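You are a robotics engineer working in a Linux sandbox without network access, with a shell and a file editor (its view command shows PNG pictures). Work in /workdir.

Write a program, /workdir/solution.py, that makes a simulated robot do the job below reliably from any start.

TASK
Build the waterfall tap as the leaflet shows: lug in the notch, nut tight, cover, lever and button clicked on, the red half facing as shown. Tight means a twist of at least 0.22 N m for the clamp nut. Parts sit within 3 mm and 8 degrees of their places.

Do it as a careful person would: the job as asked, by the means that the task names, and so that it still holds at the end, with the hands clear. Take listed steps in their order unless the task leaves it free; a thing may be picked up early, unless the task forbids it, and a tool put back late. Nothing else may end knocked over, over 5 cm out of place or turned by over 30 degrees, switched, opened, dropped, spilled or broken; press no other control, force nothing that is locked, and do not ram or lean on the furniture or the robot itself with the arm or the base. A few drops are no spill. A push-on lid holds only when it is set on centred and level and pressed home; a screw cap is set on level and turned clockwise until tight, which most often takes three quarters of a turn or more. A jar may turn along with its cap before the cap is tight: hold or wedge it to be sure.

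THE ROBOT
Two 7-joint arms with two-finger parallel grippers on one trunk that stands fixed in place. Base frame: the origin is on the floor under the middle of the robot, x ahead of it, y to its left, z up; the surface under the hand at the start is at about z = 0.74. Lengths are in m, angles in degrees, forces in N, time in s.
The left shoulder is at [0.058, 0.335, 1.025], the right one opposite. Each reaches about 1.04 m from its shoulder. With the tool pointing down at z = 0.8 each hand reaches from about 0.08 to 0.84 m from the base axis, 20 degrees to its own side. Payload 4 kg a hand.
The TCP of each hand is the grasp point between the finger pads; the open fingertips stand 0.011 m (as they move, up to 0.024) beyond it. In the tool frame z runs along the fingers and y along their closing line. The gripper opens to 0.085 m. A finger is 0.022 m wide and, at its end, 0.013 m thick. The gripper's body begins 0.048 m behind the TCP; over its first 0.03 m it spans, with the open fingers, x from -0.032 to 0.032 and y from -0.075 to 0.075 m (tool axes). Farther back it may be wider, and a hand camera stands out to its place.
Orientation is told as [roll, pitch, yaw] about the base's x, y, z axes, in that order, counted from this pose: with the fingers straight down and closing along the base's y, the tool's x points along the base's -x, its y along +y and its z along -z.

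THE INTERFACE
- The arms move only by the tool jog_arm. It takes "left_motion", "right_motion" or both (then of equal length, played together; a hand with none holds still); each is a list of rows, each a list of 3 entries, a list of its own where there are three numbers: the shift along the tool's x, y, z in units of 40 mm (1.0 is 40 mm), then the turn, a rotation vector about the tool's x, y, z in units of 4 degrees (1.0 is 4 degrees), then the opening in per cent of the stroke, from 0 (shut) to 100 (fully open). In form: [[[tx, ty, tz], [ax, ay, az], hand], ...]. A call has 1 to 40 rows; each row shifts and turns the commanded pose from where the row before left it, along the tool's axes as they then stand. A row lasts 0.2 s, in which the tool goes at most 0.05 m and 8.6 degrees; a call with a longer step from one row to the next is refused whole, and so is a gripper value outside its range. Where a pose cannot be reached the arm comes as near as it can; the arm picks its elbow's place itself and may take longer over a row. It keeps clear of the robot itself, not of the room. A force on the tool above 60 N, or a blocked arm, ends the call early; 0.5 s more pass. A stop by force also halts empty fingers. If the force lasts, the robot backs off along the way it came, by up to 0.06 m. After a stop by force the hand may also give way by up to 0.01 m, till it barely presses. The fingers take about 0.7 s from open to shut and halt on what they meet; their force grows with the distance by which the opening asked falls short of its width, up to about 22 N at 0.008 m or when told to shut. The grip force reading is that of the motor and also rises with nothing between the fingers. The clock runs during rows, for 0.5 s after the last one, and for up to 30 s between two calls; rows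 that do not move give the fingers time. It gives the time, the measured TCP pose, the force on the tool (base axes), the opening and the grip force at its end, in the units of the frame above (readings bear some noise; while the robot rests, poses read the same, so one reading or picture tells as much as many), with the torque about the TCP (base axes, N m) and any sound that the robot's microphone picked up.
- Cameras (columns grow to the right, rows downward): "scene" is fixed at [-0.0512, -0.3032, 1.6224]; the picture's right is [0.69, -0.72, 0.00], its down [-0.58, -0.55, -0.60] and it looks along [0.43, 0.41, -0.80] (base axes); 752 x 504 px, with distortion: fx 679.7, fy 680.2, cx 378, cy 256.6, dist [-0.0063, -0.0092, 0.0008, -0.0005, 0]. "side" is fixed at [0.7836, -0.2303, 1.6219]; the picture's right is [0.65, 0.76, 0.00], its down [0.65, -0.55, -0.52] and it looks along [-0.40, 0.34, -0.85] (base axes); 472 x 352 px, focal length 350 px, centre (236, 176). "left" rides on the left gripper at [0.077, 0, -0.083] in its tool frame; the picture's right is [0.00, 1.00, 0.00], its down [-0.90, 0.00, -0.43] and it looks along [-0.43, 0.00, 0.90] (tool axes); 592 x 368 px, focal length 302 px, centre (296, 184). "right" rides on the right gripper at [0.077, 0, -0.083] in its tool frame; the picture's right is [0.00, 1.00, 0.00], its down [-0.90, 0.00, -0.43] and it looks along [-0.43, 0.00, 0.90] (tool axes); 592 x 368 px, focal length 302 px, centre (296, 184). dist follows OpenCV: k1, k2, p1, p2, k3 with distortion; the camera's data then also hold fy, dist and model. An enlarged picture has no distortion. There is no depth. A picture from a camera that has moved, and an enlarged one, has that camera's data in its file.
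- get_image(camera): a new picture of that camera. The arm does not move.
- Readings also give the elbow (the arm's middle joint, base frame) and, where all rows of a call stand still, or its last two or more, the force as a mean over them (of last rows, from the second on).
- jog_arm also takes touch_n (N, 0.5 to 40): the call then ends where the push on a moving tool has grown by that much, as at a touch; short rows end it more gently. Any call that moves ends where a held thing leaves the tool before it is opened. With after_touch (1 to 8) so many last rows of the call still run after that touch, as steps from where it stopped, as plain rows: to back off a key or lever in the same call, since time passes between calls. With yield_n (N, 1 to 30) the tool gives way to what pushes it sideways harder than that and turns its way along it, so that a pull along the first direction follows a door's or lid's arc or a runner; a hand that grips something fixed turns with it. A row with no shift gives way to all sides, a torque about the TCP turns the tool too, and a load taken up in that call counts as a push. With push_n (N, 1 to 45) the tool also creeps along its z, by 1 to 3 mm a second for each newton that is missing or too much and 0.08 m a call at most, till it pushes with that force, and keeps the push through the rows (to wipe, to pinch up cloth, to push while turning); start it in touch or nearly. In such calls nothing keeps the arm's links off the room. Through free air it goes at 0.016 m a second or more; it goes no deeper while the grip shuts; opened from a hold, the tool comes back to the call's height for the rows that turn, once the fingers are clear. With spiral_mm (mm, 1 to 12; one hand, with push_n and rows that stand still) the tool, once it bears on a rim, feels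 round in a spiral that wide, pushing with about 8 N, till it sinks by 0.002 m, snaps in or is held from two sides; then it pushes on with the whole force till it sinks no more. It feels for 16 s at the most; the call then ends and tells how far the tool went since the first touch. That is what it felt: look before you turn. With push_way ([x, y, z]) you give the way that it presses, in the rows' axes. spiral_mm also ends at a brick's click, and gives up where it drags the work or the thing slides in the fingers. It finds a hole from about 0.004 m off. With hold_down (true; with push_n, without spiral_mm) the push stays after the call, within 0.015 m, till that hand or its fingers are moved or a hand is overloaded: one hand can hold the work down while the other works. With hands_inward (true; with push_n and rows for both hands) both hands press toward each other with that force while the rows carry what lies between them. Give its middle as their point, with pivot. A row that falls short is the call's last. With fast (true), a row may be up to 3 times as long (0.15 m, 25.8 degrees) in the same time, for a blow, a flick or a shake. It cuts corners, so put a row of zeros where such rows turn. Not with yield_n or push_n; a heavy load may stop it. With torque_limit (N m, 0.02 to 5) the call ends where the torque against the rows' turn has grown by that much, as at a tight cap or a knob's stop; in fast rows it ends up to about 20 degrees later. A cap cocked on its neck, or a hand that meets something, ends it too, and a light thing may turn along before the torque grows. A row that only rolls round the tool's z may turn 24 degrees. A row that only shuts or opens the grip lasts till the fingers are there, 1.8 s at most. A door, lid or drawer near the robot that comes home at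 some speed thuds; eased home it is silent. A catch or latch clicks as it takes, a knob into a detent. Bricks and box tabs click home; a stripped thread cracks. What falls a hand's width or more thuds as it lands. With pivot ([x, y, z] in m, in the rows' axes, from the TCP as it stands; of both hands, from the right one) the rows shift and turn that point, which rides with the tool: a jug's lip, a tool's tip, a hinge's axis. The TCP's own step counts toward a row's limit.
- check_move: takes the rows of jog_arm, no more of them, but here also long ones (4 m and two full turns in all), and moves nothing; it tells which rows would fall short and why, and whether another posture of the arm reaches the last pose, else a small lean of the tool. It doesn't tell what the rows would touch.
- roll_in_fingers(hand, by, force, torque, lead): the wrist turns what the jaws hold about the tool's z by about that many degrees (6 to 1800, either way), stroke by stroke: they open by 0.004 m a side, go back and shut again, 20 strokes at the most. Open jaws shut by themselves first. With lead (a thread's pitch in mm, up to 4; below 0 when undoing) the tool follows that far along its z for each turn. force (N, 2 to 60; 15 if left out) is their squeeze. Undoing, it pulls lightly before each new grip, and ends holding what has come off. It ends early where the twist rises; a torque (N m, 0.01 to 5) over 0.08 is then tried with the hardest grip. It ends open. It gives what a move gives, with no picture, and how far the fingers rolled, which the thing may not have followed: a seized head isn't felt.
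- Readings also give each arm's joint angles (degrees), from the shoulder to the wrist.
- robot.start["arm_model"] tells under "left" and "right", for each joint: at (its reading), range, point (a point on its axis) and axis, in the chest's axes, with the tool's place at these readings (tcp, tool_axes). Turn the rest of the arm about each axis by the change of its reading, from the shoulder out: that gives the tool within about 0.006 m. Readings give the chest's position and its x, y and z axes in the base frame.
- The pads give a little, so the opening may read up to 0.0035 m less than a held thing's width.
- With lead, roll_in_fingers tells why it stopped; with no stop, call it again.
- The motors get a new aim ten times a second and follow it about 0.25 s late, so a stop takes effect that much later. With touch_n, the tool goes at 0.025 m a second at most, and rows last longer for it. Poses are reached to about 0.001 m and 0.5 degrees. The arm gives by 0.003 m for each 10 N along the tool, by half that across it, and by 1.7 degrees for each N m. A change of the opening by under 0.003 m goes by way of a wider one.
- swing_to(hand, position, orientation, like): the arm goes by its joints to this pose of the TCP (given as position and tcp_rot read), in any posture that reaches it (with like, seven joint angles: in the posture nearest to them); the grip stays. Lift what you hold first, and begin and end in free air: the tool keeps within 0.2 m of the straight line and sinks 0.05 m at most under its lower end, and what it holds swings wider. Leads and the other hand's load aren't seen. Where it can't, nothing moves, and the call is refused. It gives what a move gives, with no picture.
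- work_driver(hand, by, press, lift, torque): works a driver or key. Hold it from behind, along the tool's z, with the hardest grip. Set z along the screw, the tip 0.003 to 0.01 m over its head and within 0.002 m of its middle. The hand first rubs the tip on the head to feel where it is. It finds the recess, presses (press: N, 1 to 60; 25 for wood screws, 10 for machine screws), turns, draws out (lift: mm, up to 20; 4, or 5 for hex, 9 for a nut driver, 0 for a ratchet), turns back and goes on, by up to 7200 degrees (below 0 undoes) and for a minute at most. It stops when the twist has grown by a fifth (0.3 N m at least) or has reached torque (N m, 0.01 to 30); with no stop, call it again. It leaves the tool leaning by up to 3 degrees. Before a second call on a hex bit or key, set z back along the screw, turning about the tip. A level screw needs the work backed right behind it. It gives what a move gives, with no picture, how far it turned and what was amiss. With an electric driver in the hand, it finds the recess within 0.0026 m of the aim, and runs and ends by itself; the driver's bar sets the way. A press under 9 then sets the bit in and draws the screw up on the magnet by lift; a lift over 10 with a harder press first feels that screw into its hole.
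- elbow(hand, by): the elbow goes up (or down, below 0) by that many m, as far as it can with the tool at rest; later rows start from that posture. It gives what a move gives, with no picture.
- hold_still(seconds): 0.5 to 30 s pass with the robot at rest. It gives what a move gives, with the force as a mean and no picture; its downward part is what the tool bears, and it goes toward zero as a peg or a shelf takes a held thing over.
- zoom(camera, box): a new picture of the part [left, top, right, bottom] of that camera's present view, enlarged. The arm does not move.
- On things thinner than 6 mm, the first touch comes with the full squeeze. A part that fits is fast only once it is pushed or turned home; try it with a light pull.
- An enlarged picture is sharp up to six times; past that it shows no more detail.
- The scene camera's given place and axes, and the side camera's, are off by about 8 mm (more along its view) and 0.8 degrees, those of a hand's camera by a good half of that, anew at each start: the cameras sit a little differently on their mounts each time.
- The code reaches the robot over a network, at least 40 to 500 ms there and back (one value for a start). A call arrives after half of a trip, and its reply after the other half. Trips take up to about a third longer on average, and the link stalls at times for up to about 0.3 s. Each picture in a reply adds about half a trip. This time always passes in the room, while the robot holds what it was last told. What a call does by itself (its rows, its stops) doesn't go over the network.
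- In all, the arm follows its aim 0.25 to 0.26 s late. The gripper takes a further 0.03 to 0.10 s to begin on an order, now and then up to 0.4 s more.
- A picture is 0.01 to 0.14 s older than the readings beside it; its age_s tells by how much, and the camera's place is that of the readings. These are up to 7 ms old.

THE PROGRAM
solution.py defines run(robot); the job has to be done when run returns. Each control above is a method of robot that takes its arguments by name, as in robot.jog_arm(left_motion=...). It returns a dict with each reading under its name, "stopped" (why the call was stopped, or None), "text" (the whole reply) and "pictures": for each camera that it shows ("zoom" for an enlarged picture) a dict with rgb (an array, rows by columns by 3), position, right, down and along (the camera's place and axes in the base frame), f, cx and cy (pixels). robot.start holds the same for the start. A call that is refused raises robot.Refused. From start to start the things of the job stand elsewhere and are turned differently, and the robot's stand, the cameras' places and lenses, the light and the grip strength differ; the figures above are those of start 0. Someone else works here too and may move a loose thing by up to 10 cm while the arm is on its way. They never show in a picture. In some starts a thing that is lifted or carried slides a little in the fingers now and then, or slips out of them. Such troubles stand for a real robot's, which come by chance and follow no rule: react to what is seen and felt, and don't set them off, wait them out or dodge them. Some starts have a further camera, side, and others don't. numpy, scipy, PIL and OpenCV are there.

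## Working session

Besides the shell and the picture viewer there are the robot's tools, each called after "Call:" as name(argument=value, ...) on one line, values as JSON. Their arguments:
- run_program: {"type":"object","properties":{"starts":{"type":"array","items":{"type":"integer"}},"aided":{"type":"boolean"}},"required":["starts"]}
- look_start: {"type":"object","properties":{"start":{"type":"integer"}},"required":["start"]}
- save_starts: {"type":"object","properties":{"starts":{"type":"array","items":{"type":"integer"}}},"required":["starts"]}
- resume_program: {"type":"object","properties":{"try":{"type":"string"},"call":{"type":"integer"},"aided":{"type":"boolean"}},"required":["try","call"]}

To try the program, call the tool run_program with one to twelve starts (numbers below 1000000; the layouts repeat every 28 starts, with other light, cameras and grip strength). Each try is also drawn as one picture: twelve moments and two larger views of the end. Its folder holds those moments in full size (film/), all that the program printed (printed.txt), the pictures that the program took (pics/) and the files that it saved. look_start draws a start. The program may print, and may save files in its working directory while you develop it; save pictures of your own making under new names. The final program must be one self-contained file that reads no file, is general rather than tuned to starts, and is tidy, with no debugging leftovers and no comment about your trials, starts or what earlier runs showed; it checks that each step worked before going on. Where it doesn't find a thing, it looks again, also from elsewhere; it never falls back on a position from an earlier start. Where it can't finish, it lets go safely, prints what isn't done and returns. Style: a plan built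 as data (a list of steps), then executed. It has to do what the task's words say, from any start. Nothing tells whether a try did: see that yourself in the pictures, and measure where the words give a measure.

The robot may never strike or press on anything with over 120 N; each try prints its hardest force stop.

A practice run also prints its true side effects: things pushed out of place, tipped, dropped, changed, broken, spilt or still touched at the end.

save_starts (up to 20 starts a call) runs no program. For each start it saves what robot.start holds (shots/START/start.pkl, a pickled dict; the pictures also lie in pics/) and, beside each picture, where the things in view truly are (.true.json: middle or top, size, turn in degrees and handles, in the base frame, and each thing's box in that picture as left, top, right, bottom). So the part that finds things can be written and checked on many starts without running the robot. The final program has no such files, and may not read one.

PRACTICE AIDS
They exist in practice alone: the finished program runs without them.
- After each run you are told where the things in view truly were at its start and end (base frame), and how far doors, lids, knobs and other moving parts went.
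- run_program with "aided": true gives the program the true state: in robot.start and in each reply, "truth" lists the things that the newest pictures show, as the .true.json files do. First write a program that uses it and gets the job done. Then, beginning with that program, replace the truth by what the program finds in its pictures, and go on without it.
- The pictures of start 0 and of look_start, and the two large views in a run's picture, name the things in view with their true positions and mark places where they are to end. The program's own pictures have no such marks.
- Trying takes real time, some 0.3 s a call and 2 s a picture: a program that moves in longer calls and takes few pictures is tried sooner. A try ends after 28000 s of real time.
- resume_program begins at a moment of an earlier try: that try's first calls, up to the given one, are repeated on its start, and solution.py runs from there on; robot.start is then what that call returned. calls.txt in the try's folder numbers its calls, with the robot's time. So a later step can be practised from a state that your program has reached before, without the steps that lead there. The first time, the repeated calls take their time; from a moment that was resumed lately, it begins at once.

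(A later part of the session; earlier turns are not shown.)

```bash
cd /workdir && cat src/c_arm.py src/d_parts.py
```

```text
# ---------------------------------------------------------------- the arms

STRAIGHT_DOWN = pose(turn=180 * Y)
STROKE = 85.0
WRIST_BACK = 309.5
UPPER_ARM, FOREARM = 421.0, 314.0
ARM_LENGTH = (290.0, 728.0)
TRUNK_FRONT = 190.0
GUARD_FORCE = 6.0


class Setback(Exception):
    """A step went wrong in a way that another attempt may mend."""


def tool_pose(at, yaw, lean=(0, 0, 0)):
    """The tool pointing down, turned by yaw, then leant by a level rotation vector."""
    return pose(at, lean) @ pose(turn=yaw * Z) @ STRAIGHT_DOWN


def sighting(target, distance, yaw, slant, lean):
    """The tool pose from which the camera sees the target `slant` degrees off the tool's axis."""
    return tool_pose(target, yaw, lean) @ pose(-CAMERA_PLACE - distance * heading(90 + slant)[[0, 2, 1]])


def yaw_and_lean(tool):
    """The reverse of tool_pose."""
    lean = unit(np.cross(-Z, tool[:3, 2])) * angle_between(-Z, tool[:3, 2])
    return bearing(-(pose(turn=-lean) @ tool)[:3, 0]), lean


def raised(place, by):
    return pose(by * Z) @ place


class Arm:
    """One arm with its gripper and camera. `tool` and `gap` are measured, `aim` and `opening` commanded.
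    The wrist keeps to the right of y = `leftmost`."""

    def __init__(self, robot, side):
        self.robot, self.side = robot, side
        self.outward = 1 if side == 'left' else -1
        chest, axes = robot.start['chest position'], np.array(robot.start['chest axes'])
        self.shoulder = to_mm(chest + robot.start['arm_model'][side]['point'][1] @ axes)
        self.mount, self.clicked, self.leftmost = np.zeros(6), False, np.inf
        self.read(robot.start)
        self.aim, self.opening = self.tool, min(self.gap, STROKE)

    def ask(self, control, **arguments):
        try:
            return getattr(self.robot, control)(**arguments)
        except self.robot.Refused as refusal:
            raise Setback(f'{control} was refused: {refusal}') from refusal

    def read(self, reply):
        """Takes the readings from a reply. A snap tells that a part has clicked home, a pop that it is loose again."""
        self.reply = reply
        for line in reply.get('text', '').splitlines():
            for sound in re.findall('snap|click|pop', line) if line.startswith('heard') else ():
                self.clicked = sound != 'pop'
        self.tool = pose(to_mm(reply[self.side + '_position']))
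        turn = Rotation.from_euler('xyz', reply[self.side + '_tcp_rot'], degrees=True)
        self.tool[:3, :3] = turn.as_matrix() @ STRAIGHT_DOWN[:3, :3]
        self.gap = 1000 * reply[self.side + '_grip_width']
        self.force = np.array(reply[self.side + '_wrist_force'])  #DBG
        self.elbow = to_mm(reply[self.side + '_elbow'])
        self.joints = np.array(reply[self.side + '_joint angles'])
        trace(self, reply)  #DBG

    # What the arm can reach

    def to_wrist(self, tool):
        return carry(tool, -WRIST_BACK * Z) - self.shoulder

    def easy_yaw(self, tool):
        """The yaw at which the last joint is in the middle of its range."""
        return bearing(self.to_wrist(tool)) + 180 - 12 * self.outward

    def twist(self, tool):
        """How far the pose turns the last joint from the middle of its range."""
        return (yaw_and_lean(tool)[0] - self.easy_yaw(tool) + 180) % 360 - 180

    def strain(self, tool):
        """A cost that grows toward the limits of the arm and is infinite past them."""
        length, twist = np.linalg.norm(self.to_wrist(tool)), abs(self.twist(tool))
        wrist = carry(tool, -WRIST_BACK * Z)
        if twist > 148 or not ARM_LENGTH[0] < length < ARM_LENGTH[1]:
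            return np.inf
        if min(tool[0, 3], wrist[0]) < TRUNK_FRONT or wrist[1] > self.leftmost:
            return np.inf
        roll, flex, turn = np.abs(self.posture(tool)[4:])
        if not 15 < flex < 112 or turn > 150:
            return np.inf
        return (length / 500 + 2 * ramp(length, 690, 730) + ramp(length, 360, 290) + ramp(max(twist, turn), 60, 160)
                + ramp(flex, 100, 115) + ramp(flex, 45, 15) + ramp(roll, 90, 120))

    def to_elbow(self, tool):
        """From the shoulder to the elbow, when that is up."""
        wrist = self.to_wrist(tool)
        length = np.linalg.norm(wrist)
        spread = np.arccos(min(1.0, (length ** 2 + UPPER_ARM ** 2 - FOREARM ** 2) / (2 * length * UPPER_ARM)))
        return UPPER_ARM * (np.cos(spread) * unit(wrist) + np.sin(spread) * unit(Z - unit(wrist) * unit(wrist)[2]))

    def posture(self, tool):
        """Roughly the joint angles that reach the pose with the elbow up."""
        wrist, elbow = self.to_wrist(tool), self.to_elbow(tool)
        forearm, hinge = unit(wrist - elbow), heading(bearing(wrist) + 90)
        knuckle = unit(np.cross(forearm, tool[:3, 2]))
        turn = bearing([-knuckle @ tool[:3, 1], knuckle @ tool[:3, 0]]) + 12 * self.outward
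        turn = self.twist(tool) + (turn - self.twist(tool) + 180) % 360 - 180
        tilt = bearing([elbow[2], elbow @ heading(bearing(wrist))])
        roll = bearing([knuckle @ hinge, knuckle @ np.cross(forearm, hinge)])
        return np.array([-self.outward * bearing(wrist), tilt, 0, angle_between(elbow, forearm),
                         self.outward * roll, angle_between(forearm, tool[:3, 2]), -self.outward * turn])

    def bones(self, tool):
        """Points along the arm at this pose, from the palm to the elbow."""
        ends = carry(tool, -70 * Z), self.shoulder + self.to_elbow(tool)
        return np.vstack([np.linspace(self.shoulder + self.to_wrist(tool), end, 7) for end in ends])

    def nearness(self, tool, bones):
        """A cost for coming near the other arm's bones, infinite where the arms might meet."""
        apart = np.linalg.norm(self.bones(tool)[:, None] - bones, axis=2).min()
        return np.inf if apart < 170 else 2 * ramp(apart, 240, 170)

    def nearest_yaw(self, at, yaw):
        """The yaw nearest to this one that the arm takes with ease at a place."""
        upright = tool_pose(at, yaw)
        return self.easy_yaw(upright) + np.clip(self.twist(upright), -90, 90)

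    # Moving

    def jog(self, path, **options):
        """Runs through these poses, one to a row, and tells why the arm stopped early, if it did.
        As the tool leans, the elbow drifts outward, so it is raised again on the way."""
        while path:
            count = next((i for i, tool in enumerate(path[:40]) if angle_between(tool[:3, 2], path[0][:3, 2]) > 15), 40)
            goals, path = path[:count], path[count:]
            steps = [inverse(before) @ goal for before, goal in zip([self.aim, *goals], goals)]
            per_cent = 100 * self.opening / STROKE
            rows = [[(step[:3, 3] / 40).tolist(), (turn_of(step) / 4).tolist(), per_cent] for step in steps]
            self.read(self.ask('jog_arm', **{self.side + '_motion': rows}, **options))
            self.aim = goals[-1]
            stopped = self.reply['stopped'] or ('the arm fell short' if 'out of reach' in self.reply['text'] else None)
            if stopped or 'push_n' in options or np.linalg.norm(self.tool[:3, 3] - self.aim[:3, 3]) > 15:
                self.aim = self.tool
            if stopped:
                return stopped
            sag = (self.shoulder + self.to_elbow(self.tool) - self.elbow)[2]
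            if path and sag > 10:
                before = self.elbow, self.joints  #DBG
                self.read(self.ask('elbow', hand=self.side, by=sag / 1000))
                note('  elbow', self.side, sag, *before, self.elbow, self.joints, self.tool[:3, 3] - self.aim[:3, 3], self.reply['stopped'])  #DBG
        return None

    def route(self, goals, stride):
        """Rows from the aim through these poses, turning the way that the last joint allows."""
        yaw, lean = yaw_and_lean(self.aim)
        yaw += 360 * round((self.easy_yaw(self.aim) - self.outward * self.joints[6] - yaw) / 360)
        here, path = np.r_[self.aim[:3, 3], yaw, lean], []
        for goal in goals:
            there = np.r_[goal[:3, 3], self.easy_yaw(goal) + self.twist(goal), yaw_and_lean(goal)[1]]
            change = there - here
            if np.linalg.norm(change[:2]) < 1 and abs(change[3]) > 355:
                change[3] -= 360 * np.sign(change[3])
            rows = max(np.linalg.norm(change[:3]) / stride, (abs(change[3]) + np.linalg.norm(change[4:])) / 8)
            for share in np.linspace(0, 1, int(np.ceil(rows - 0.01)) + 1)[1:]:
                now = here + share * change
                path.append(tool_pose(now[:3], now[3], now[4:]))
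            here = here + change
        return path

    def move(self, *goals, stride=35.0, **options):
        """Goes through these poses and comes to rest at the last."""
        stopped = self.jog(self.route(goals, stride) + [goals[-1]] * 3, **options)
        if stopped:
            raise Setback(stopped)

    def overhead(self, tool, level):
        """The pose raised to this level, and as much more upright as the arm's reach asks."""
        if level <= tool[2, 3]:
            return tool
        yaw, lean = yaw_and_lean(tool)
        options = [tool_pose([*tool[:2, 3], level], yaw, share * lean) for share in (1, 0.75, 0.5, 0.25, 0)]
        return next((option for option in options if self.strain(option) < np.inf), options[0])

    def travel(self, goal, level, loaded=False):
        """Rises till the TCP is at this level, goes across and comes down to the goal.
        An empty hand's arm takes its usual posture again on the way, if it has drifted far from that."""
        lifted = [self.overhead(place, level) for place in (self.aim, goal)]
        if loaded:
            return self.move(*lifted, goal)
        self.move(*lifted)
        if np.abs(self.joints - self.posture(self.aim))[[0, 2]].max() > 30:
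            self.change_posture(self.overhead(goal, level + 30))
        if self.aim[2, 3] > goal[2, 3] + 0.1:
            self.move(goal)

    def change_posture(self, tool):
        """Takes the elbow-up posture while the tool waits at this pose."""
        self.move(tool)
        turn = Rotation.from_matrix(tool[:3, :3] @ STRAIGHT_DOWN[:3, :3].T).as_euler('xyz', degrees=True)
        try:
            self.read(self.ask('swing_to', hand=self.side, position=((tool[:3, 3] + TABLE_HEIGHT * Z) / 1000).tolist(),
                               orientation=turn.tolist(), like=self.posture(tool).tolist()))
        except Setback:
            print('REFUSED swing')  #DBG
            return
        DBG['swings'] = DBG.get('swings', 0) + 1  #DBG
        if self.reply['stopped']:
            self.aim = self.tool
        self.move(tool)

    def settle(self, goal, point):
        """Goes gently to the goal, then corrects by the measured pose till this point of the tool is in place."""
        self.move(goal, stride=5.0, touch_n=GUARD_FORCE)
        for _ in range(5):
            miss = carry(goal, point) - carry(self.tool, point)
            if np.linalg.norm(miss * [1, 1, 0.3]) < 0.2:
                break
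            self.move(pose(0.8 * miss) @ self.aim)
        DBG.setdefault('turns', []).append(np.linalg.norm(turn_of(inverse(goal) @ self.tool)))  #DBG

    def lower(self, depth, force, stride=2.0):
        """Goes straight down till it has gone this deep or pushes with this force; tells whether it touched."""
        goal = raised(self.aim, -depth)
        return bool(self.jog(self.route([goal], stride) + [goal] * 2, touch_n=force))

    def set_opening(self, opening):
        self.opening = float(np.clip(opening, 0, STROKE))
        self.jog([self.aim])

    # Looking

    def viewpoint(self, target, distance, twist, slant, lean=(0, 0, 0)):
        """A pose for looking at the target, leant toward the shoulder as far as the arm's length asks."""
        toward_shoulder = unit(np.cross(Z, self.shoulder - target))
        for extra in range(0, 50, 4):
            leaning = lean + extra * toward_shoulder
            tool = sighting(target, distance, self.easy_yaw(tool_pose(target, 0, leaning)) + twist, slant, leaning)
            if np.linalg.norm(self.to_wrist(tool)) < ARM_LENGTH[1] - 25:
                break
        return tool

    def look(self, target=None, radius=None):
        """A picture of all that is in view, or an enlarged one of a ball round the target."""
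        if target is None:
            reply = self.ask('get_image', camera=self.side)
        else:
            lens = self.robot.start['pictures'][self.side]
            size = np.array(lens['rgb'].shape[1::-1])
            socket = self.tool @ pose(CAMERA_PLACE) @ pose(self.mount[:3], self.mount[3:])
            local = carry(inverse(socket), target) @ CAMERA_AXES
            middle = (lens['cx'], lens['cy']) + lens['f'] * local[:2] / local[2]
            half = size / 2 * np.clip(2 * lens['f'] * radius / local[2] / size[1], 1 / 6, 1)
            middle = np.clip(middle, half, size - half)
            corners = *(middle - half), *(middle + half)
            reply = self.ask('zoom', camera=self.side, box=[int(round(value)) for value in corners])
        record(self, reply)  #DBG
        return View(reply['pictures'][self.side if target is None else 'zoom'], self.tool, self.gap, self.mount)


# ---------------------------------------------------------------- the parts and how to hold them

Hold = namedtuple('Hold', 'width band spins axes', defaults=[pose()])
Hold.__doc__ = """The fingers shut to `width` on a band of heights, at any of these turns about z.
Heights and turns are told in `axes`, a pose in the part's frame."""

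Rest = namedtuple('Rest', 'solids yaws match holds tilt pose', defaults=[(), 0, pose()])
Rest.__doc__ = """A way in which a thing rests on the table, with its z `tilt` degrees off the vertical.
It is sought at these yaws and counts as found from a likeness of `match`.
A fallen part is handed over from its first hold; the others serve to move it aside."""

Seat = namedtuple('Seat', 'poses entry clicks keyed short', defaults=[False, False, 0.0])
Seat.__doc__ = """Poses in which a part may be let go, `short` of the bottom; it first meets the seat `entry` higher.
On a keyed seat it matters which way the part faces."""

Move = namedtuple('Move', 'cost arm hold opening pick goal seat')
Move.__doc__ = """The tool takes the pose `pick` in the part's frame, and brings the part to the pose `goal`."""

ALL_ROUND = range(0, 360, 15)
FINE_YAWS, COARSE_YAWS = range(0, 360, 6), range(0, 360, 12)
LEVEL, CROSSWISE, ASLANT = (0, 180), (90, 270), (25, 155, 205, 335)


def tilted(tilt, middle, height):
    """A part tilted about its y, with the point `middle` of its axis this high over the origin."""
    return pose(height * Z, tilt * Y) @ pose(-middle * Z)


def on_tap(at, yaws):
    """Poses in the tap's frame."""
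    return [pose(at, yaw * Z) for yaw in yaws]


# Each thing's upright rest comes first. The things are sought in this order, the easiest first.
RESTS = {
    'nut': [
        Rest(NUT, [0], 0.76, [Hold(44.6, (4, 15), ALL_ROUND)]),
        Rest(FALLEN_NUT, [0], 0.76, [Hold(44.6, (0, 12), ALL_ROUND)], 180, tilted(180, 16.1, 0)),
        Rest(NUT_ON_ITS_RIM, FINE_YAWS, 0.6, [Hold(44.6, (0, 12), LEVEL)], 90, tilted(90, 8, 22.5)),
    ],
    'lever': [
        Rest(LEVER, FINE_YAWS, 0.46, [Hold(44, (5, 22), LEVEL + ASLANT), Hold(44, (13, 22), LEVEL + ASLANT)]),
        Rest(FALLEN_LEVER, FINE_YAWS, 0.5, [Hold(44, (0, 10), LEVEL + ASLANT)], 180, tilted(180, 24.1, 0)),
        *(Rest(solids, FINE_YAWS, 0.46, [Hold(6.8, (-6, 11), LEVEL, pose((50, 0, 20.4), -90 * up * X))],
               90, pose(22 * Z, 9.4 * Y) @ pose(turn=90 * up * X) @ pose(-12 * Z))
          for up, solids in LEVER_ON_ITS_SIDE.items()),
    ],
    'stand': [
        Rest(STAND, [0], 0.5),
    ],
    'cover': [
        Rest(COVER, [0], 0.48, [Hold(50, (4, 16), ALL_ROUND)]),
        Rest(FALLEN_COVER, [0], 0.5, [Hold(50, (0, 12), ALL_ROUND)], 180, tilted(180, 24.7, 0)),
        Rest(COVER_ON_ITS_RIM, FINE_YAWS, 0.53, [Hold(50, (0, 12), LEVEL)], 90, tilted(90, 8, 25.3)),
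    ],
    'cartridge': [
        Rest(CARTRIDGE, COARSE_YAWS, 0.48, [Hold(21, (44, 57), ALL_ROUND)]),
        Rest(FALLEN_CARTRIDGE, FINE_YAWS, 0.5, [Hold(30, (4, 28), LEVEL), Hold(30, (4, 28), ASLANT)],
             90, tilted(90, 25, 15)),
    ],
    'button': [
        Rest(BUTTON, COARSE_YAWS, 0.44, [Hold(19, (7, 14), ALL_ROUND)]),
        Rest(FALLEN_BUTTON, COARSE_YAWS, 0.53, [], 65, tilted(65, 0, 6)),
        Rest(FALLEN_BUTTON, COARSE_YAWS, 0.53,
             [Hold(13.2, (0, 5), LEVEL), Hold(14.8, (-5, 5), CROSSWISE, pose(7.4 * Z, -90 * Y))],
             90, tilted(90, 8, 9.5)),
        Rest(FALLEN_BUTTON, [0], 0.56, [Hold(13.2, (0, 5), ALL_ROUND)], 180, tilted(180, 14.8, 0)),
    ],
    'comb': [
        Rest(COMB, range(0, 180, 10), 0.46, [Hold(12, (16, 27), CROSSWISE), Hold(32, (16.5, 27), LEVEL)]),
        Rest(FALLEN_COMB, FINE_YAWS, 0.56,
             [Hold(32, (0, 13), LEVEL), Hold(27, (-3.5, 6), CROSSWISE, pose(13.5 * Z, -90 * Y))],
             90, tilted(90, 13.5, 6)),
        Rest(FALLEN_COMB, FINE_YAWS, 0.45, [Hold(12, (0, 13), CROSSWISE)],
             90, tilted(90, 13.5, 16) @ pose(turn=90 * Z)),
        Rest(FALLEN_COMB, range(0, 180, 6), 0.56, [Hold(32, (0, 13), LEVEL)], 180, tilted(180, 27, 0)),
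    ],
    'rod': [
        Rest(ROD, [0], 0.45, [Hold(14, (77, 90), ALL_ROUND)]),
        Rest(FALLEN_ROD, range(0, 360, 3), 0.37,
             [Hold(6, (44, 66), LEVEL), Hold(14, (77, 88), LEVEL), Hold(6, (18, 40), LEVEL)],
             90, tilted(87, 50, 5.6)),
    ],
}
SEATS = {
    'comb': Seat(on_tap((75, 0, 62), LEVEL), 14),
    'cartridge': Seat(on_tap(76 * Z, [0]), 40, keyed=True),
    'nut': Seat(on_tap(111 * Z, ALL_ROUND), 10),
    'cover': Seat(on_tap(104 * Z, ALL_ROUND), 18, clicks=True),
    'lever': Seat(on_tap(133 * Z, [0]), 15, clicks=True, keyed=True),
    'button': Seat(on_tap(151 * Z, [0]), 6, clicks=True, keyed=True),
    'rod': Seat(on_tap((-42, 0, 14), ALL_ROUND), 39),
}
MAY_SWING = ('lever', 'rod')
ROD_IN_STAND = pose(4 * Z)
ROD_RELEASES = (0.0, 20.0, 28.0)
NUT_TRAVEL, NUT_PITCH, NUT_TORQUE = 6.0, 1.5, 0.3
PAD_HALF_WIDTH = 11.0
FINGER_PLAYS = (16.0, 8.0)
PITCHES = (0, 12, 24, 32, 42, 52, 90, 102, 114, 126, 138, 156, 168, 180)
OVERLAPS = (-13, -10, -7, -4, -3, -1, 2, 4, 6, 8, 11, 14, 17)
MOST_LEAN = 52
HOVER = 70.0


def table_rests(name):
    """The ways in which a thing can rest on the table; the rod stands only in its stand."""
    return RESTS[name][1:] if name == 'rod' else RESTS[name]


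def grasps(hold, rest):
    """Tool poses, with their costs, on a part that rests so.
    The fingers close along its y, and a corner of the pads is at an end of the band."""
    reach, band = finger_reach(hold.width), np.outer(np.linspace(*hold.band, 25), Z)
    tilt = round(angle_between((rest.pose @ hold.axes)[:3, 2], Z) / 10) * 10
    for pitch, side, across in product(PITCHES, (1, -1), OVERLAPS):
        if abs(pitch - tilt) > MOST_LEAN or side < 0 and pitch in LEVEL:
            continue
        upper = 1 if pitch < 90 else -1
        corner = side * upper * PAD_HALF_WIDTH, 0, reach
        grasp = tool_pose((-side * across, 0, hold.band[upper < 0]), 0, -side * pitch * Y) @ pose(np.negative(corner))
        x, _, z = carry(inverse(grasp), band).T
        covered = (np.abs(x) < PAD_HALF_WIDTH + 0.1) & (z < reach + 0.1)
        length = covered.mean() * np.ptp(hold.band)
        if length > 3.5 and (abs(x[covered].mean()) < 7 or 20 < pitch < 160):
            off_middle = abs(across + 10) / 4 if tilt == 90 else abs(x[covered].mean()) / (4 + abs(pitch - tilt) / 4)
            yield abs(pitch - tilt) / 10 + 2.5 * (1 - covered.mean()) + off_middle + 0.3 * (side * pitch > 0), grasp


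def room_between(one, other):
    """The least distance between two hands that come to the same part, open or shut."""
    gaps = product((one.hold.width, one.opening), (other.hold.width, other.opening), (0, 20))
    return min(Body(hand_solids(gap), one.pick).distance(carry(other.pick @ pose(-back * Z), hand_skin(facing))).min()
               for gap, facing, back in gaps)


def meetings(give, take, spot):
    """Poses of a part at this spot in the air, with their costs, at which two hands hold it from either side."""
    axis = Rotation.align_vectors(give.pick[:3, 2] - take.pick[:3, 2], Z)[0].as_rotvec(degrees=True)
    for slope, swing, roll in product((90, 65, 115, 45, 135), (0, 25, -25), range(0, 360, 30)):
        lean = -give.arm.outward * slope * heading(swing)
        place = tool_pose(spot, roll, lean) @ inverse(pose(take.pick[:3, 3], axis))
        tools = [(move.arm, place @ move.pick @ pose(-back * Z)) for move in (give, take) for back in (0, HOVER)]
        leans = np.array([angle_between(tool[:3, 2], -Z) for _, tool in tools])
        if leans.max() < 97:
            yield sum(arm.strain(tool) for arm, tool in tools) / 2 + np.ptp(leans) / 60 + abs(swing) / 50, place


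def way_out(tool, lift):
    """From a grasp straight up by `lift`, then back along the fingers."""
    return [tool, raised(tool, lift), raised(tool, lift) @ pose(-HOVER * Z)]


@lru_cache
def hand_skin(gap):
    return np.vstack([Body(finger_solids(gap), pose()).skin(4), Body([PALM, *ARM_END], pose()).skin(10)])


class Clutter:
    """Everything that a hand must keep clear of, as points."""

    def __init__(self, bodies):
        self.bodies = bodies
        skins = [body.skin(12 if body.solids is LEAFLET else 4) for body in bodies]
        self.tree = cKDTree(np.vstack(skins))
        self.owners = np.repeat(np.arange(len(bodies)), [len(skin) for skin in skins])

    def room(self, tool, hand):
        """The distance of the hand's skin from the nearest thing, up to 12 mm."""
        skin = carry(tool, hand)
        far, nearest = self.tree.query(skin, distance_upper_bound=14)
        near = far < min(14, far.min() + 4)
        return min([12, *(self.bodies[i].distance(skin[near]).min() for i in set(self.owners[nearest[near]]))])

    def crowding(self, tool, lift, hand):
        """A cost for the hand's way to and from this pose, infinite where it would touch a thing or the table."""
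        _, lifted, hover = way_out(tool, lift)
        way = [raised(tool, 6), lifted, lifted @ pose(-HOVER / 3 * Z), lifted @ pose(-HOVER / 1.5 * Z), hover]
        if carry(tool, hand)[:, 2].min() < 1.9 or self.room(tool, hand) < 0.7:
            return np.inf
        room = min(self.room(place, hand) for place in way)
        return np.inf if room < 2.5 else 4 * ramp(room, 6.5, 2.5) ** 2 + ramp(room, 12, 6)

    def hidden(self, points, tool):
        """The share of these points that the camera can't see from this tool pose."""
        return 1 - in_sight(points, carry(tool, CAMERA_PLACE), self.bodies).mean()


class Load:
    """A part in the fingers. `held` is its pose in the tool's frame, `home` a pose at which it can be put back."""

    def __init__(self, name, rest, move, place, home):
        self.name, self.rest, self.move, self.home, self.arm = name, rest, move, home, move.arm
        self.held = self.taken = inverse(move.arm.tool) @ place
        self.slip = np.zeros(4)  # A shift across the fingers, one upward, and turns about the tool's x and y.

    @property
    def place(self):
        return self.arm.tool @ self.held

    @property
    def body(self):
        return Body(self.rest.solids, self.place)

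    def tool_for(self, goal, above=0.0):
        return raised(goal, above) @ inverse(self.held)

    def track(self, views, others):
        """Measures how the part lies in the fingers, in which it may slide down, swing or spin.
        The first view is the holding hand's own."""
        solids, tool = self.rest.solids, self.arm.tool
        pinch = carry(tool @ self.taken, np.mean(self.move.hold.band) * Z)
        swing = 16.0 if self.name in MAY_SWING else 0.0

        def model(slip):
            return pose(slip[0] * tool[:3, 1] + slip[1] * Z) @ about(pinch, tool[:3, :2] @ slip[2:]) @ tool @ self.taken

        slips = np.array(list(product(both_ways(1.5, 0.5), np.arange(-12, 1.3, 0.6), [0], both_ways(swing, 0.5))))
        changes = np.abs(slips - self.slip).sum(1)
        slips = slips[changes.argsort()]
        places = [model(slip) for slip in slips]
        scores = scan(views, solids, places, others) - 0.005 * np.sort(changes)
        if self.name == 'rod':  # Unlike a gap or a glint of its width, the rod has no edges right beside it.
            scores -= 0.4 * scan(views, BESIDE_ROD, places, others)
        self.slip = slips[scores.argmax()]
        seen = fit(views if swing else views[:1], solids, lambda change: model(self.slip + change),
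                   (0.5, 0.5, 0.01 + swing / 60, 0.01 + swing / 16), others, slack=0.5, spacing=0.8)
        if self.name == 'button':
            spin = pose(turn=(button_spin(views, seen, others) or 0) * Z)
            self.taken, seen = self.taken @ spin, seen @ spin
        show_load(self, views, seen, others, self.slip)  #DBG
        if likeness(views, Body(solids, seen), others) < 0.5 * self.rest.match:
            raise Setback(f'the {self.name} is not seen in the fingers')
        self.held = inverse(tool) @ seen
```

```bash
cd /workdir && sed -n 1,370p src/e_task.py
```

```text
# ---------------------------------------------------------------- the job

ATTEMPTS = 5
RELAYS = 4
ROOM_TO_THE_LEFT = 450.0
# Distance, twist of the wrist, slant in the picture, and the tool's lean toward the shoulder and aside.
CALIBRATION_VIEWS = [(270, -125, 17, 0, 0), (300, -60, 20, 22, 12), (390, 0, 14, 0, 0),
                     (290, 60, 28, 0, -16), (260, 125, 17, 0, 0), (400, 130, 22, 10, 24)]


class Job:
    """The robot at the table, and what it knows: `things` holds every thing where it was last seen,
    `rests` how it lay there, and `load` what is being carried."""

    def __init__(self, robot):
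        self.robot = robot  #DBG
        self.arms = [Arm(robot, side) for side in ('left', 'right')]
        self.things, self.rests = {}, {}
        self.parked, self.handled, self.clicked, self.fitted = set(), set(), set(), set()
        self.views, self.load = [], None

    @property
    def tap(self):
        return self.things['tap'].pose

    def others(self, name=None):
        return [body for key, body in self.things.items() if key != name]

    def go(self, arm, goal):
        """Takes a hand, and what it holds, over the things on the table to a pose."""
        loaded = self.load is not None and self.load.arm is arm
        points = hand_skin(STROKE / 4)
        if loaded:
            points = np.vstack([points, Body(self.load.rest.solids, self.load.held).skin(8)])
        hang = max(-(points @ tool[2, :3]).min() for tool in (arm.aim, goal, STRAIGHT_DOWN))
        arm.travel(goal, hang + 22 + max(body.skin(10)[:, 2].max() for body in self.others('leaflet')), loaded)

    # Keeping the arms apart

    def partner(self, arm):
        return self.arms[arm is self.arms[0]]

    def parking(self, arm):
        at = np.array([260, min(self.tap[1, 3], 0) + 310 * arm.outward, 300])
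        return tool_pose(at, arm.nearest_yaw(at, yaw_and_lean(arm.aim)[0]))

    def park(self, arm):
        if arm not in self.parked:
            arm.travel(self.parking(arm), 260)
            self.parked.add(arm)

    def clear_hands(self):
        for arm in sorted(self.arms, key=lambda arm: arm.tool[2, 3]):
            self.park(arm)

    def use(self, arm):
        """Gets the other arm out of this one's way."""
        self.park(self.partner(arm))
        self.parked.discard(arm)
        return arm

    def effort(self, arm, way):
        """What it costs the arm to pass through these poses while the other one is parked."""
        strain = arm.strain(way[0])
        if strain == np.inf:
            return strain
        partner = self.partner(arm)
        return max([strain, *map(arm.strain, way[1:])]) + arm.nearness(way[-1], partner.bones(self.parking(partner)))

    # Finding things

    def survey(self, rows):
        """Pictures from above with both hands; a row gives x, the middle y, the hands' distance from it and height."""
        tag('survey')  #DBG
        self.parked.clear()
        views = []
        for x, y, spread, height in rows:
            for arm in sorted(self.arms, key=lambda arm: arm.outward * (arm.tool[1, 3] - y)):
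                at = np.array([x, y + spread * arm.outward, 0])
                arm.travel(sighting(at, height, 180, 25.5, -22 * Y), 230)
                views.append(arm.look())
        return views

    def survey_round_tap(self, offset=0.0):
        x, y = self.tap[:2, 3]
        return self.survey([(x + 80 + offset, y, 170 + 2 * offset, 390), (x - 90 + offset, y, 170 + 2 * offset, 350)])

    def find_tap(self):
        for row in ((490, 0, 160, 460), (600, 0, 200, 440), (400, 0, 200, 440)):
            self.views = self.survey([row])
            charts = (Chart([view], (525, 0), (275, 300), 135, 3.0) for view in self.views)
            score, place = max((chart.search(Body(TAP, pose()), range(150, 211, 6))[0] for chart in charts), key=first)
            note('tap', score, place)  #DBG
            if score > 0.17:
                self.things['tap'] = Body(TAP, place)
                self.views += self.survey_round_tap()
                return
        raise Setback('the tap is not in sight')

    def calibrate(self):
        """Measures the tap's place and both cameras' errors together, from six sides with each hand."""
        tag('cal')  #DBG
        target, views = carry(self.tap, (-5, 0, 35)), []
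        for arm in self.arms:
            side = unit((self.use(arm).shoulder - target) * [1, 1, 0])
            for distance, twist, slant, toward, aside in CALIBRATION_VIEWS:
                lean = toward * np.cross(Z, side) + aside * arm.outward * side
                arm.travel(arm.viewpoint(target, distance, twist * arm.outward, slant, lean), 190)
                views.append(arm.look(target, 85))

        def model(values):
            self.arms[0].mount[:], self.arms[1].mount[:] = values[4:10], values[10:]
            return pose(values[:3]) @ self.tap @ pose(turn=values[3] * Z)

        tap = Body(TAP, fit(views, TAP, model, [20, 20, 1, 5] + 2 * [8, 8, 8, 1, 1, 1], slack=16, spacing=1.2))
        note('cal', np.array([likeness([view], tap) for view in views]), tap.pose, self.arms[0].mount, self.arms[1].mount)  #DBG
        if likeness(views, tap) < 0.6:
            raise Setback('the pictures of the tap disagree')
        self.things['tap'] = tap
        self.arms[0].leftmost = self.tap[1, 3] + ROOM_TO_THE_LEFT

    def chart(self, views, middle, span, margin, cell, screens=()):
        return Chart(views, middle, span, margin, cell, [Body(TAP_BODY, self.tap), *screens])

    def find_leaflet(self):
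        """The leaflet leans behind the tap; the hands must keep clear of it."""
        chart = self.chart(self.views, carry(self.tap, (-210, 0, 0)), (140, 220), 220, 3.0)
        (score, foot), = chart.search(Body(LEAFLET_FOOT, pose()), np.arange(-30, 31, 1.5))
        note('leaflet', score, foot)  #DBG
        if score < 0.1:
            self.views = self.survey_round_tap(30)
            raise Setback('the leaflet is not in sight')
        self.things['leaflet'] = Body(LEAFLET, foot @ pose(turn=LEAFLET_LEAN * Y))

    def table_chart(self, views, *shown):
        """A chart of the table, without the things whose places are known, bar those to be shown."""
        known = [body for name, body in self.things.items() if name not in shown]
        return self.chart(views, self.tap[:3, 3] + 40 * X, (220, 500), 80, 2.0, known)

    def vacant(self, chart, name, floor):
        """The chart's cells at which a thing may rest on this floor: the table, or the tap's plate."""
        cells = np.dstack([chart.grid, np.full(chart.grid.shape[:2], floor + 12.0)])
        free = np.min([body.distance(cells) for body in self.others(name)], axis=0) > 4
        behind = carry(inverse(self.things['leaflet'].pose), cells)
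        free &= (behind[..., 0] < 0) | (np.abs(behind[..., 1]) > 225)
        return free & (Body(PLATE, self.tap).distance(cells - (floor + 5) * Z) < 0) if floor else free

    def look_round(self, body, others):
        """Two close views of a body, from different sides that leave it in plain sight."""
        middle, radius = body.ball()
        clutter, choices = Clutter(others), []
        for arm in self.arms:
            tools = [arm.viewpoint(middle, 260, twist, 18) for twist in range(-140, 141, 20)]
            costs = np.array([self.effort(arm, [tool]) for tool in tools]) + 0.08 * (arm in self.parked)
            choices.append((costs, tools, arm))
        costs, tools, arm = min(choices, key=lambda choice: np.sort(choice[0])[:8].mean())
        hand = hand_skin(self.use(arm).opening)
        costs += [6 * clutter.hidden(body.skin(6), tool) + 12 - clutter.room(tool, hand) for tool in tools]
        views = []
        for _ in range(2 if np.isfinite(costs).any() else 0):
            best = tools[np.argmin(costs + [abs(arm.twist(tool) - arm.twist(arm.aim)) / 300 for tool in tools])]
            self.go(arm, best)
            views.append(arm.look(middle, radius + 16))
            costs += [3 * ramp(angle_between(tool[:3, 0], best[:3, 0]), 130, 0) for tool in tools]
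        return views

    def measure(self, name, rest, views, place, slack):
        """How far the likeness of a thing that rests near this place passes its match, and the thing as seen."""
        others, middle = self.others(name), (place @ inverse(rest.pose))[:3, 3]

        def leaning(values):
            return place @ pose([*values[:2], 0]) @ about(15 * Z, [*values[2:], 0])

        def shifted(values):
            return pose([*values[:2], 0]) @ about(middle, values[2] * Z) @ place

        if name == 'rod' and not rest.tilt:
            model, spreads = leaning, (0.3, 0.3, 3, 3)
        else:
            model, spreads = shifted, (3, 3, 8 if len(rest.yaws) > 1 else 0.01)
        body = Body(rest.solids, fit(views, rest.solids, model, spreads, others, slack, spacing=1.0))
        score = likeness(views, body, others)
        show_measure(name, views, body, others, score)  #DBG
        overlap = max(-other.distance(body.skin(3)).min() for other in others)
        return score - rest.match - ramp(overlap, 2.5, 5), body

    def identify(self, name, rests, guess, floor=0.0):
        """Looks closely at a body's place and tells whether the thing lies there in any of these rests."""
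        views = self.look_round(guess, self.others(name))
        if not views:
            return False
        middle, span = (guess.ball()[0], 24) if rests[-1].tilt else (guess.pose[:3, 3], 12)
        chart, found = self.chart(views, middle, span, 80, 0.8), []
        for rest in rests:
            for yaws in np.array_split(rest.yaws, 4 if rest.tilt == 90 else 1):
                (_, place), = chart.search(Body(rest.solids, raised(rest.pose, floor)), yaws)
                found.append((*self.measure(name, rest, views, place, 2.0), rest))
        margin, body, rest = max(found, key=first)
        if margin > 0:
            self.things[name], self.rests[name] = body, rest
            if name == 'stand':
                self.see_rod(views)
        return margin > 0

    def see_rod(self, views):
        """Notes the rod, if these views show it upright in its stand."""
        rest = RESTS['rod'][0]
        margin, body = self.measure('rod', rest, views, self.things['stand'].pose @ ROD_IN_STAND, 5.0)
        if margin > 0:
            self.things['rod'], self.rests['rod'] = body, rest

    def locate(self, name, chart, rests, floor=0.0):
        """Looks closely at the likeliest places of a thing on the chart till one of them holds it."""
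        tag('find ' + name)  #DBG
        vacant, guesses, tried = self.vacant(chart, name, floor), [], []
        for rest in rests:
            found = chart.search(Body(rest.solids, raised(rest.pose, floor)), rest.yaws, vacant, count=3)
            guesses.append([Body(rest.solids, place) for _, place in found])
        for guess in chain(*zip(*guesses)):
            middle = guess.ball()[0][:2]
            if len(tried) < len(rests) + 2 and all(np.linalg.norm(middle - other) > 20 for other in tried):
                tried.append(middle)
                if self.identify(name, rests, guess, floor):
                    return True
        return False

    def find(self, name):
        """Seeks a thing in new pictures of the whole table, however it may lie, and then on its seat."""
        for offset in (0, 40, -30):
            views, rests = self.survey_round_tap(offset), table_rests(name)
            if name == 'rod':
                self.locate('stand', self.table_chart(views, 'stand'), RESTS['stand'])
            if (name in self.things or self.locate(name, self.table_chart(views), rests)
                    or self.locate(name, self.table_chart(views, 'tap'), rests, PLATE_HEIGHT)):
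                return
            if name in self.handled:
                self.check_seat(name)
                if name in self.things:
                    return
        raise Setback(f'the {name} is not in sight')

    def find_parts(self):
        chart = self.table_chart(self.views, 'tap')
        for name, rests in RESTS.items():
            if name not in self.things and (name == 'rod' or not self.locate(name, chart, rests[:1])):
                self.find(name)

    # Planning moves

    def seats_on_tap(self, name):
        """The part's seat; the rod may also be let go early, where the hand can't follow it down."""
        seat = SEATS[name]
        return [seat._replace(poses=[raised(self.tap @ place, short) for place in seat.poses],
                              entry=seat.entry - short, short=short)
                for short in (ROD_RELEASES if name == 'rod' else [0.0])]

    def seated(self, name, sunk=0.0):
        return Body(RESTS[name][0].solids, raised(self.tap @ SEATS[name].poses[0], -sunk))

    def seats_on_table(self, name, rest):
        """Poses in this rest at the clearest places on the table, those near the part first."""
        grid = product((-40, 0, 40), (-270, -220, -170, -120, 120, 170, 220, 270), [0])
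        spots = carry(self.tap, list(grid)) * [1, 1, 0]
        clearance = np.min([body.distance(spots + 10 * Z) for body in self.others(name)], axis=0)
        costs = np.linalg.norm(spots - self.things[name].pose[:3, 3], axis=1) / 6 - np.minimum(clearance, 110)
        return [Seat([pose(spot, yaw * Z) @ rest.pose for spot in pair for yaw in range(0, 360, 30)], 16.0)
                for pair in spots[np.argsort(costs)[:6]].reshape(-1, 2, 3)]

    def lift(self, name, place):
        """How far a part must rise from this place before it is free."""
        sunk = place[2, 2] > 0.9 and (name == 'rod' or place[2, 3] > 2 * PLATE_HEIGHT)
        return SEATS[name].entry + 4.0 if sunk else 16.0

    def plan_move(self, name, rest, place, seats, arms):
        """The best arm and grasp with which to take a part from a place, or from the air if that is None,
        to the first of these seats that can be reached; None if there is none."""
        clutter, known = Clutter(self.others(name)), {}

        def costs_at(tool, lift, opening, watched):
            """The cost for each arm of a visit to this pose."""
            key = opening, *np.round(tool[:3], 2).flat
            if key not in known:
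                way = way_out(tool, lift)
                upright = angle_between(tool[:3, 2], -Z) < MOST_LEAN + 3
                costs = np.array([self.effort(arm, way) if upright else np.inf for arm in arms])
                if costs.min() < np.inf:
                    costs += clutter.crowding(tool, lift, hand_skin(opening))
                if costs.min() < np.inf and watched:
                    costs += 6 * clutter.hidden(thinned(Body(rest.solids, place).skin(4), 40), way[-1])
                known[key] = costs
            return known[key]

        options = sorted(((cost + rank + (FINGER_PLAYS[0] - play) / 4, hold, hold.width + play, grasp)
                          for rank, hold in enumerate(rest.holds) for cost, grasp in grasps(hold, rest)
                          for play in FINGER_PLAYS), key=first)
        best = Move(np.inf, *[None] * 6)
        for seat, (cost, hold, opening, grasp) in product(seats, options):
            if best.arm and (seat is not best.seat or cost + 2.5 > best.cost):
                break
            picks = [hold.axes @ pose(turn=spin * Z) @ grasp for spin in hold.spins]
            for pick in picks:
                if place is None:
                    taking = cost + np.ones(len(arms))
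                else:
                    taking = cost + costs_at(place @ pick, self.lift(name, place), opening, watched=True)
                for goal in seat.poses if taking.min() + 1 < best.cost else ():
                    put = goal @ (pick if seat.keyed else picks[0])
                    totals = taking + costs_at(put, seat.entry, opening, watched=False)
                    if totals.min() < best.cost:
                        best = Move(totals.min(), arms[totals.argmin()], hold, opening, pick, put @ inverse(pick), seat)
        show_move(name, place, best)  #DBG
        return best if best.arm else None

    def plan_handover(self, name, rest, seats):
        """The best way for one hand to pick a part up and for the other to take it on to a seat in this rest:
        both hands' moves and the part's pose as they meet; None if there is none."""
        place, lying, plans = self.things[name].pose, self.rests[name], []
        spot = np.array([self.tap[0, 3], min(self.tap[1, 3], 0) - 90, 300])
        lying = lying._replace(holds=lying.holds[:1])
        for giver in self.arms:
            give = self.plan_move(name, lying, place, [Seat([place], 16.0, keyed=True)], [giver])
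            for hold in rest.holds if give else ():
                onward = self.plan_move(name, rest._replace(holds=[hold]), None, seats, [self.partner(giver)])
                for spin in hold.spins if onward else ():
                    turn = pose(turn=(spin - hold.spins[0]) * Z)
                    take = onward._replace(pick=turn @ onward.pick, goal=onward.goal @ inverse(turn))
                    room = room_between(give, take)
                    if room > 1:
                        cost = give.cost + take.cost + 3 * ramp(room, 6, 1)
                        plans += [(cost + effort, give, take, meeting)
                                  for effort, meeting in meetings(give, take, spot) if effort < np.inf]
        show_handover(name, plans)  #DBG
        return min(plans, key=first)[1:] if plans else None

    # Moving parts

    def reach(self, name, move):
        """Grips a part where the hand's own camera finds it."""
        tag('pick ' + name)  #DBG
        arm, rest, lift = self.use(move.arm), self.rests[name], self.lift(name, self.things[name].pose)
        arm.opening = move.opening
        self.go(arm, way_out(self.things[name].pose @ move.pick, lift)[-1])
        expected = self.things.pop(name)
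        margin, body = self.measure(name, rest, self.watch([arm], expected), expected.pose, 4.0)
        if margin < -0.05:
            raise Setback(f'the {name} is no longer where it was')
        at, lifted, _ = way_out(body.pose @ move.pick, lift)
        arm.move(lifted, stride=5.0, touch_n=GUARD_FORCE)
        arm.settle(at, finger_reach(move.hold.width) * Z)
        self.grip(name, rest, move, body.pose, body.pose)

    def pick_up(self, name, move):
        self.reach(name, move)
        _, lifted, hover = way_out(move.arm.aim, self.lift(name, self.load.home))
        move.arm.move(lifted, stride=4.0)
        move.arm.move(hover, stride=15.0)

    def grip(self, name, rest, move, place, home):
        move.arm.set_opening(0)
        if abs(move.arm.gap + 1 - move.hold.width) > 4:
            raise Setback(f'the fingers missed the {name}')
        self.load = Load(name, rest, move, place, home)
        self.handled.add(name)

    def hand_over(self, name, rest, give, take, meeting):
        """Turns a fallen part upright by passing it from one hand to the other."""
        self.pick_up(name, give)
        tag('hand over ' + name)  #DBG
```

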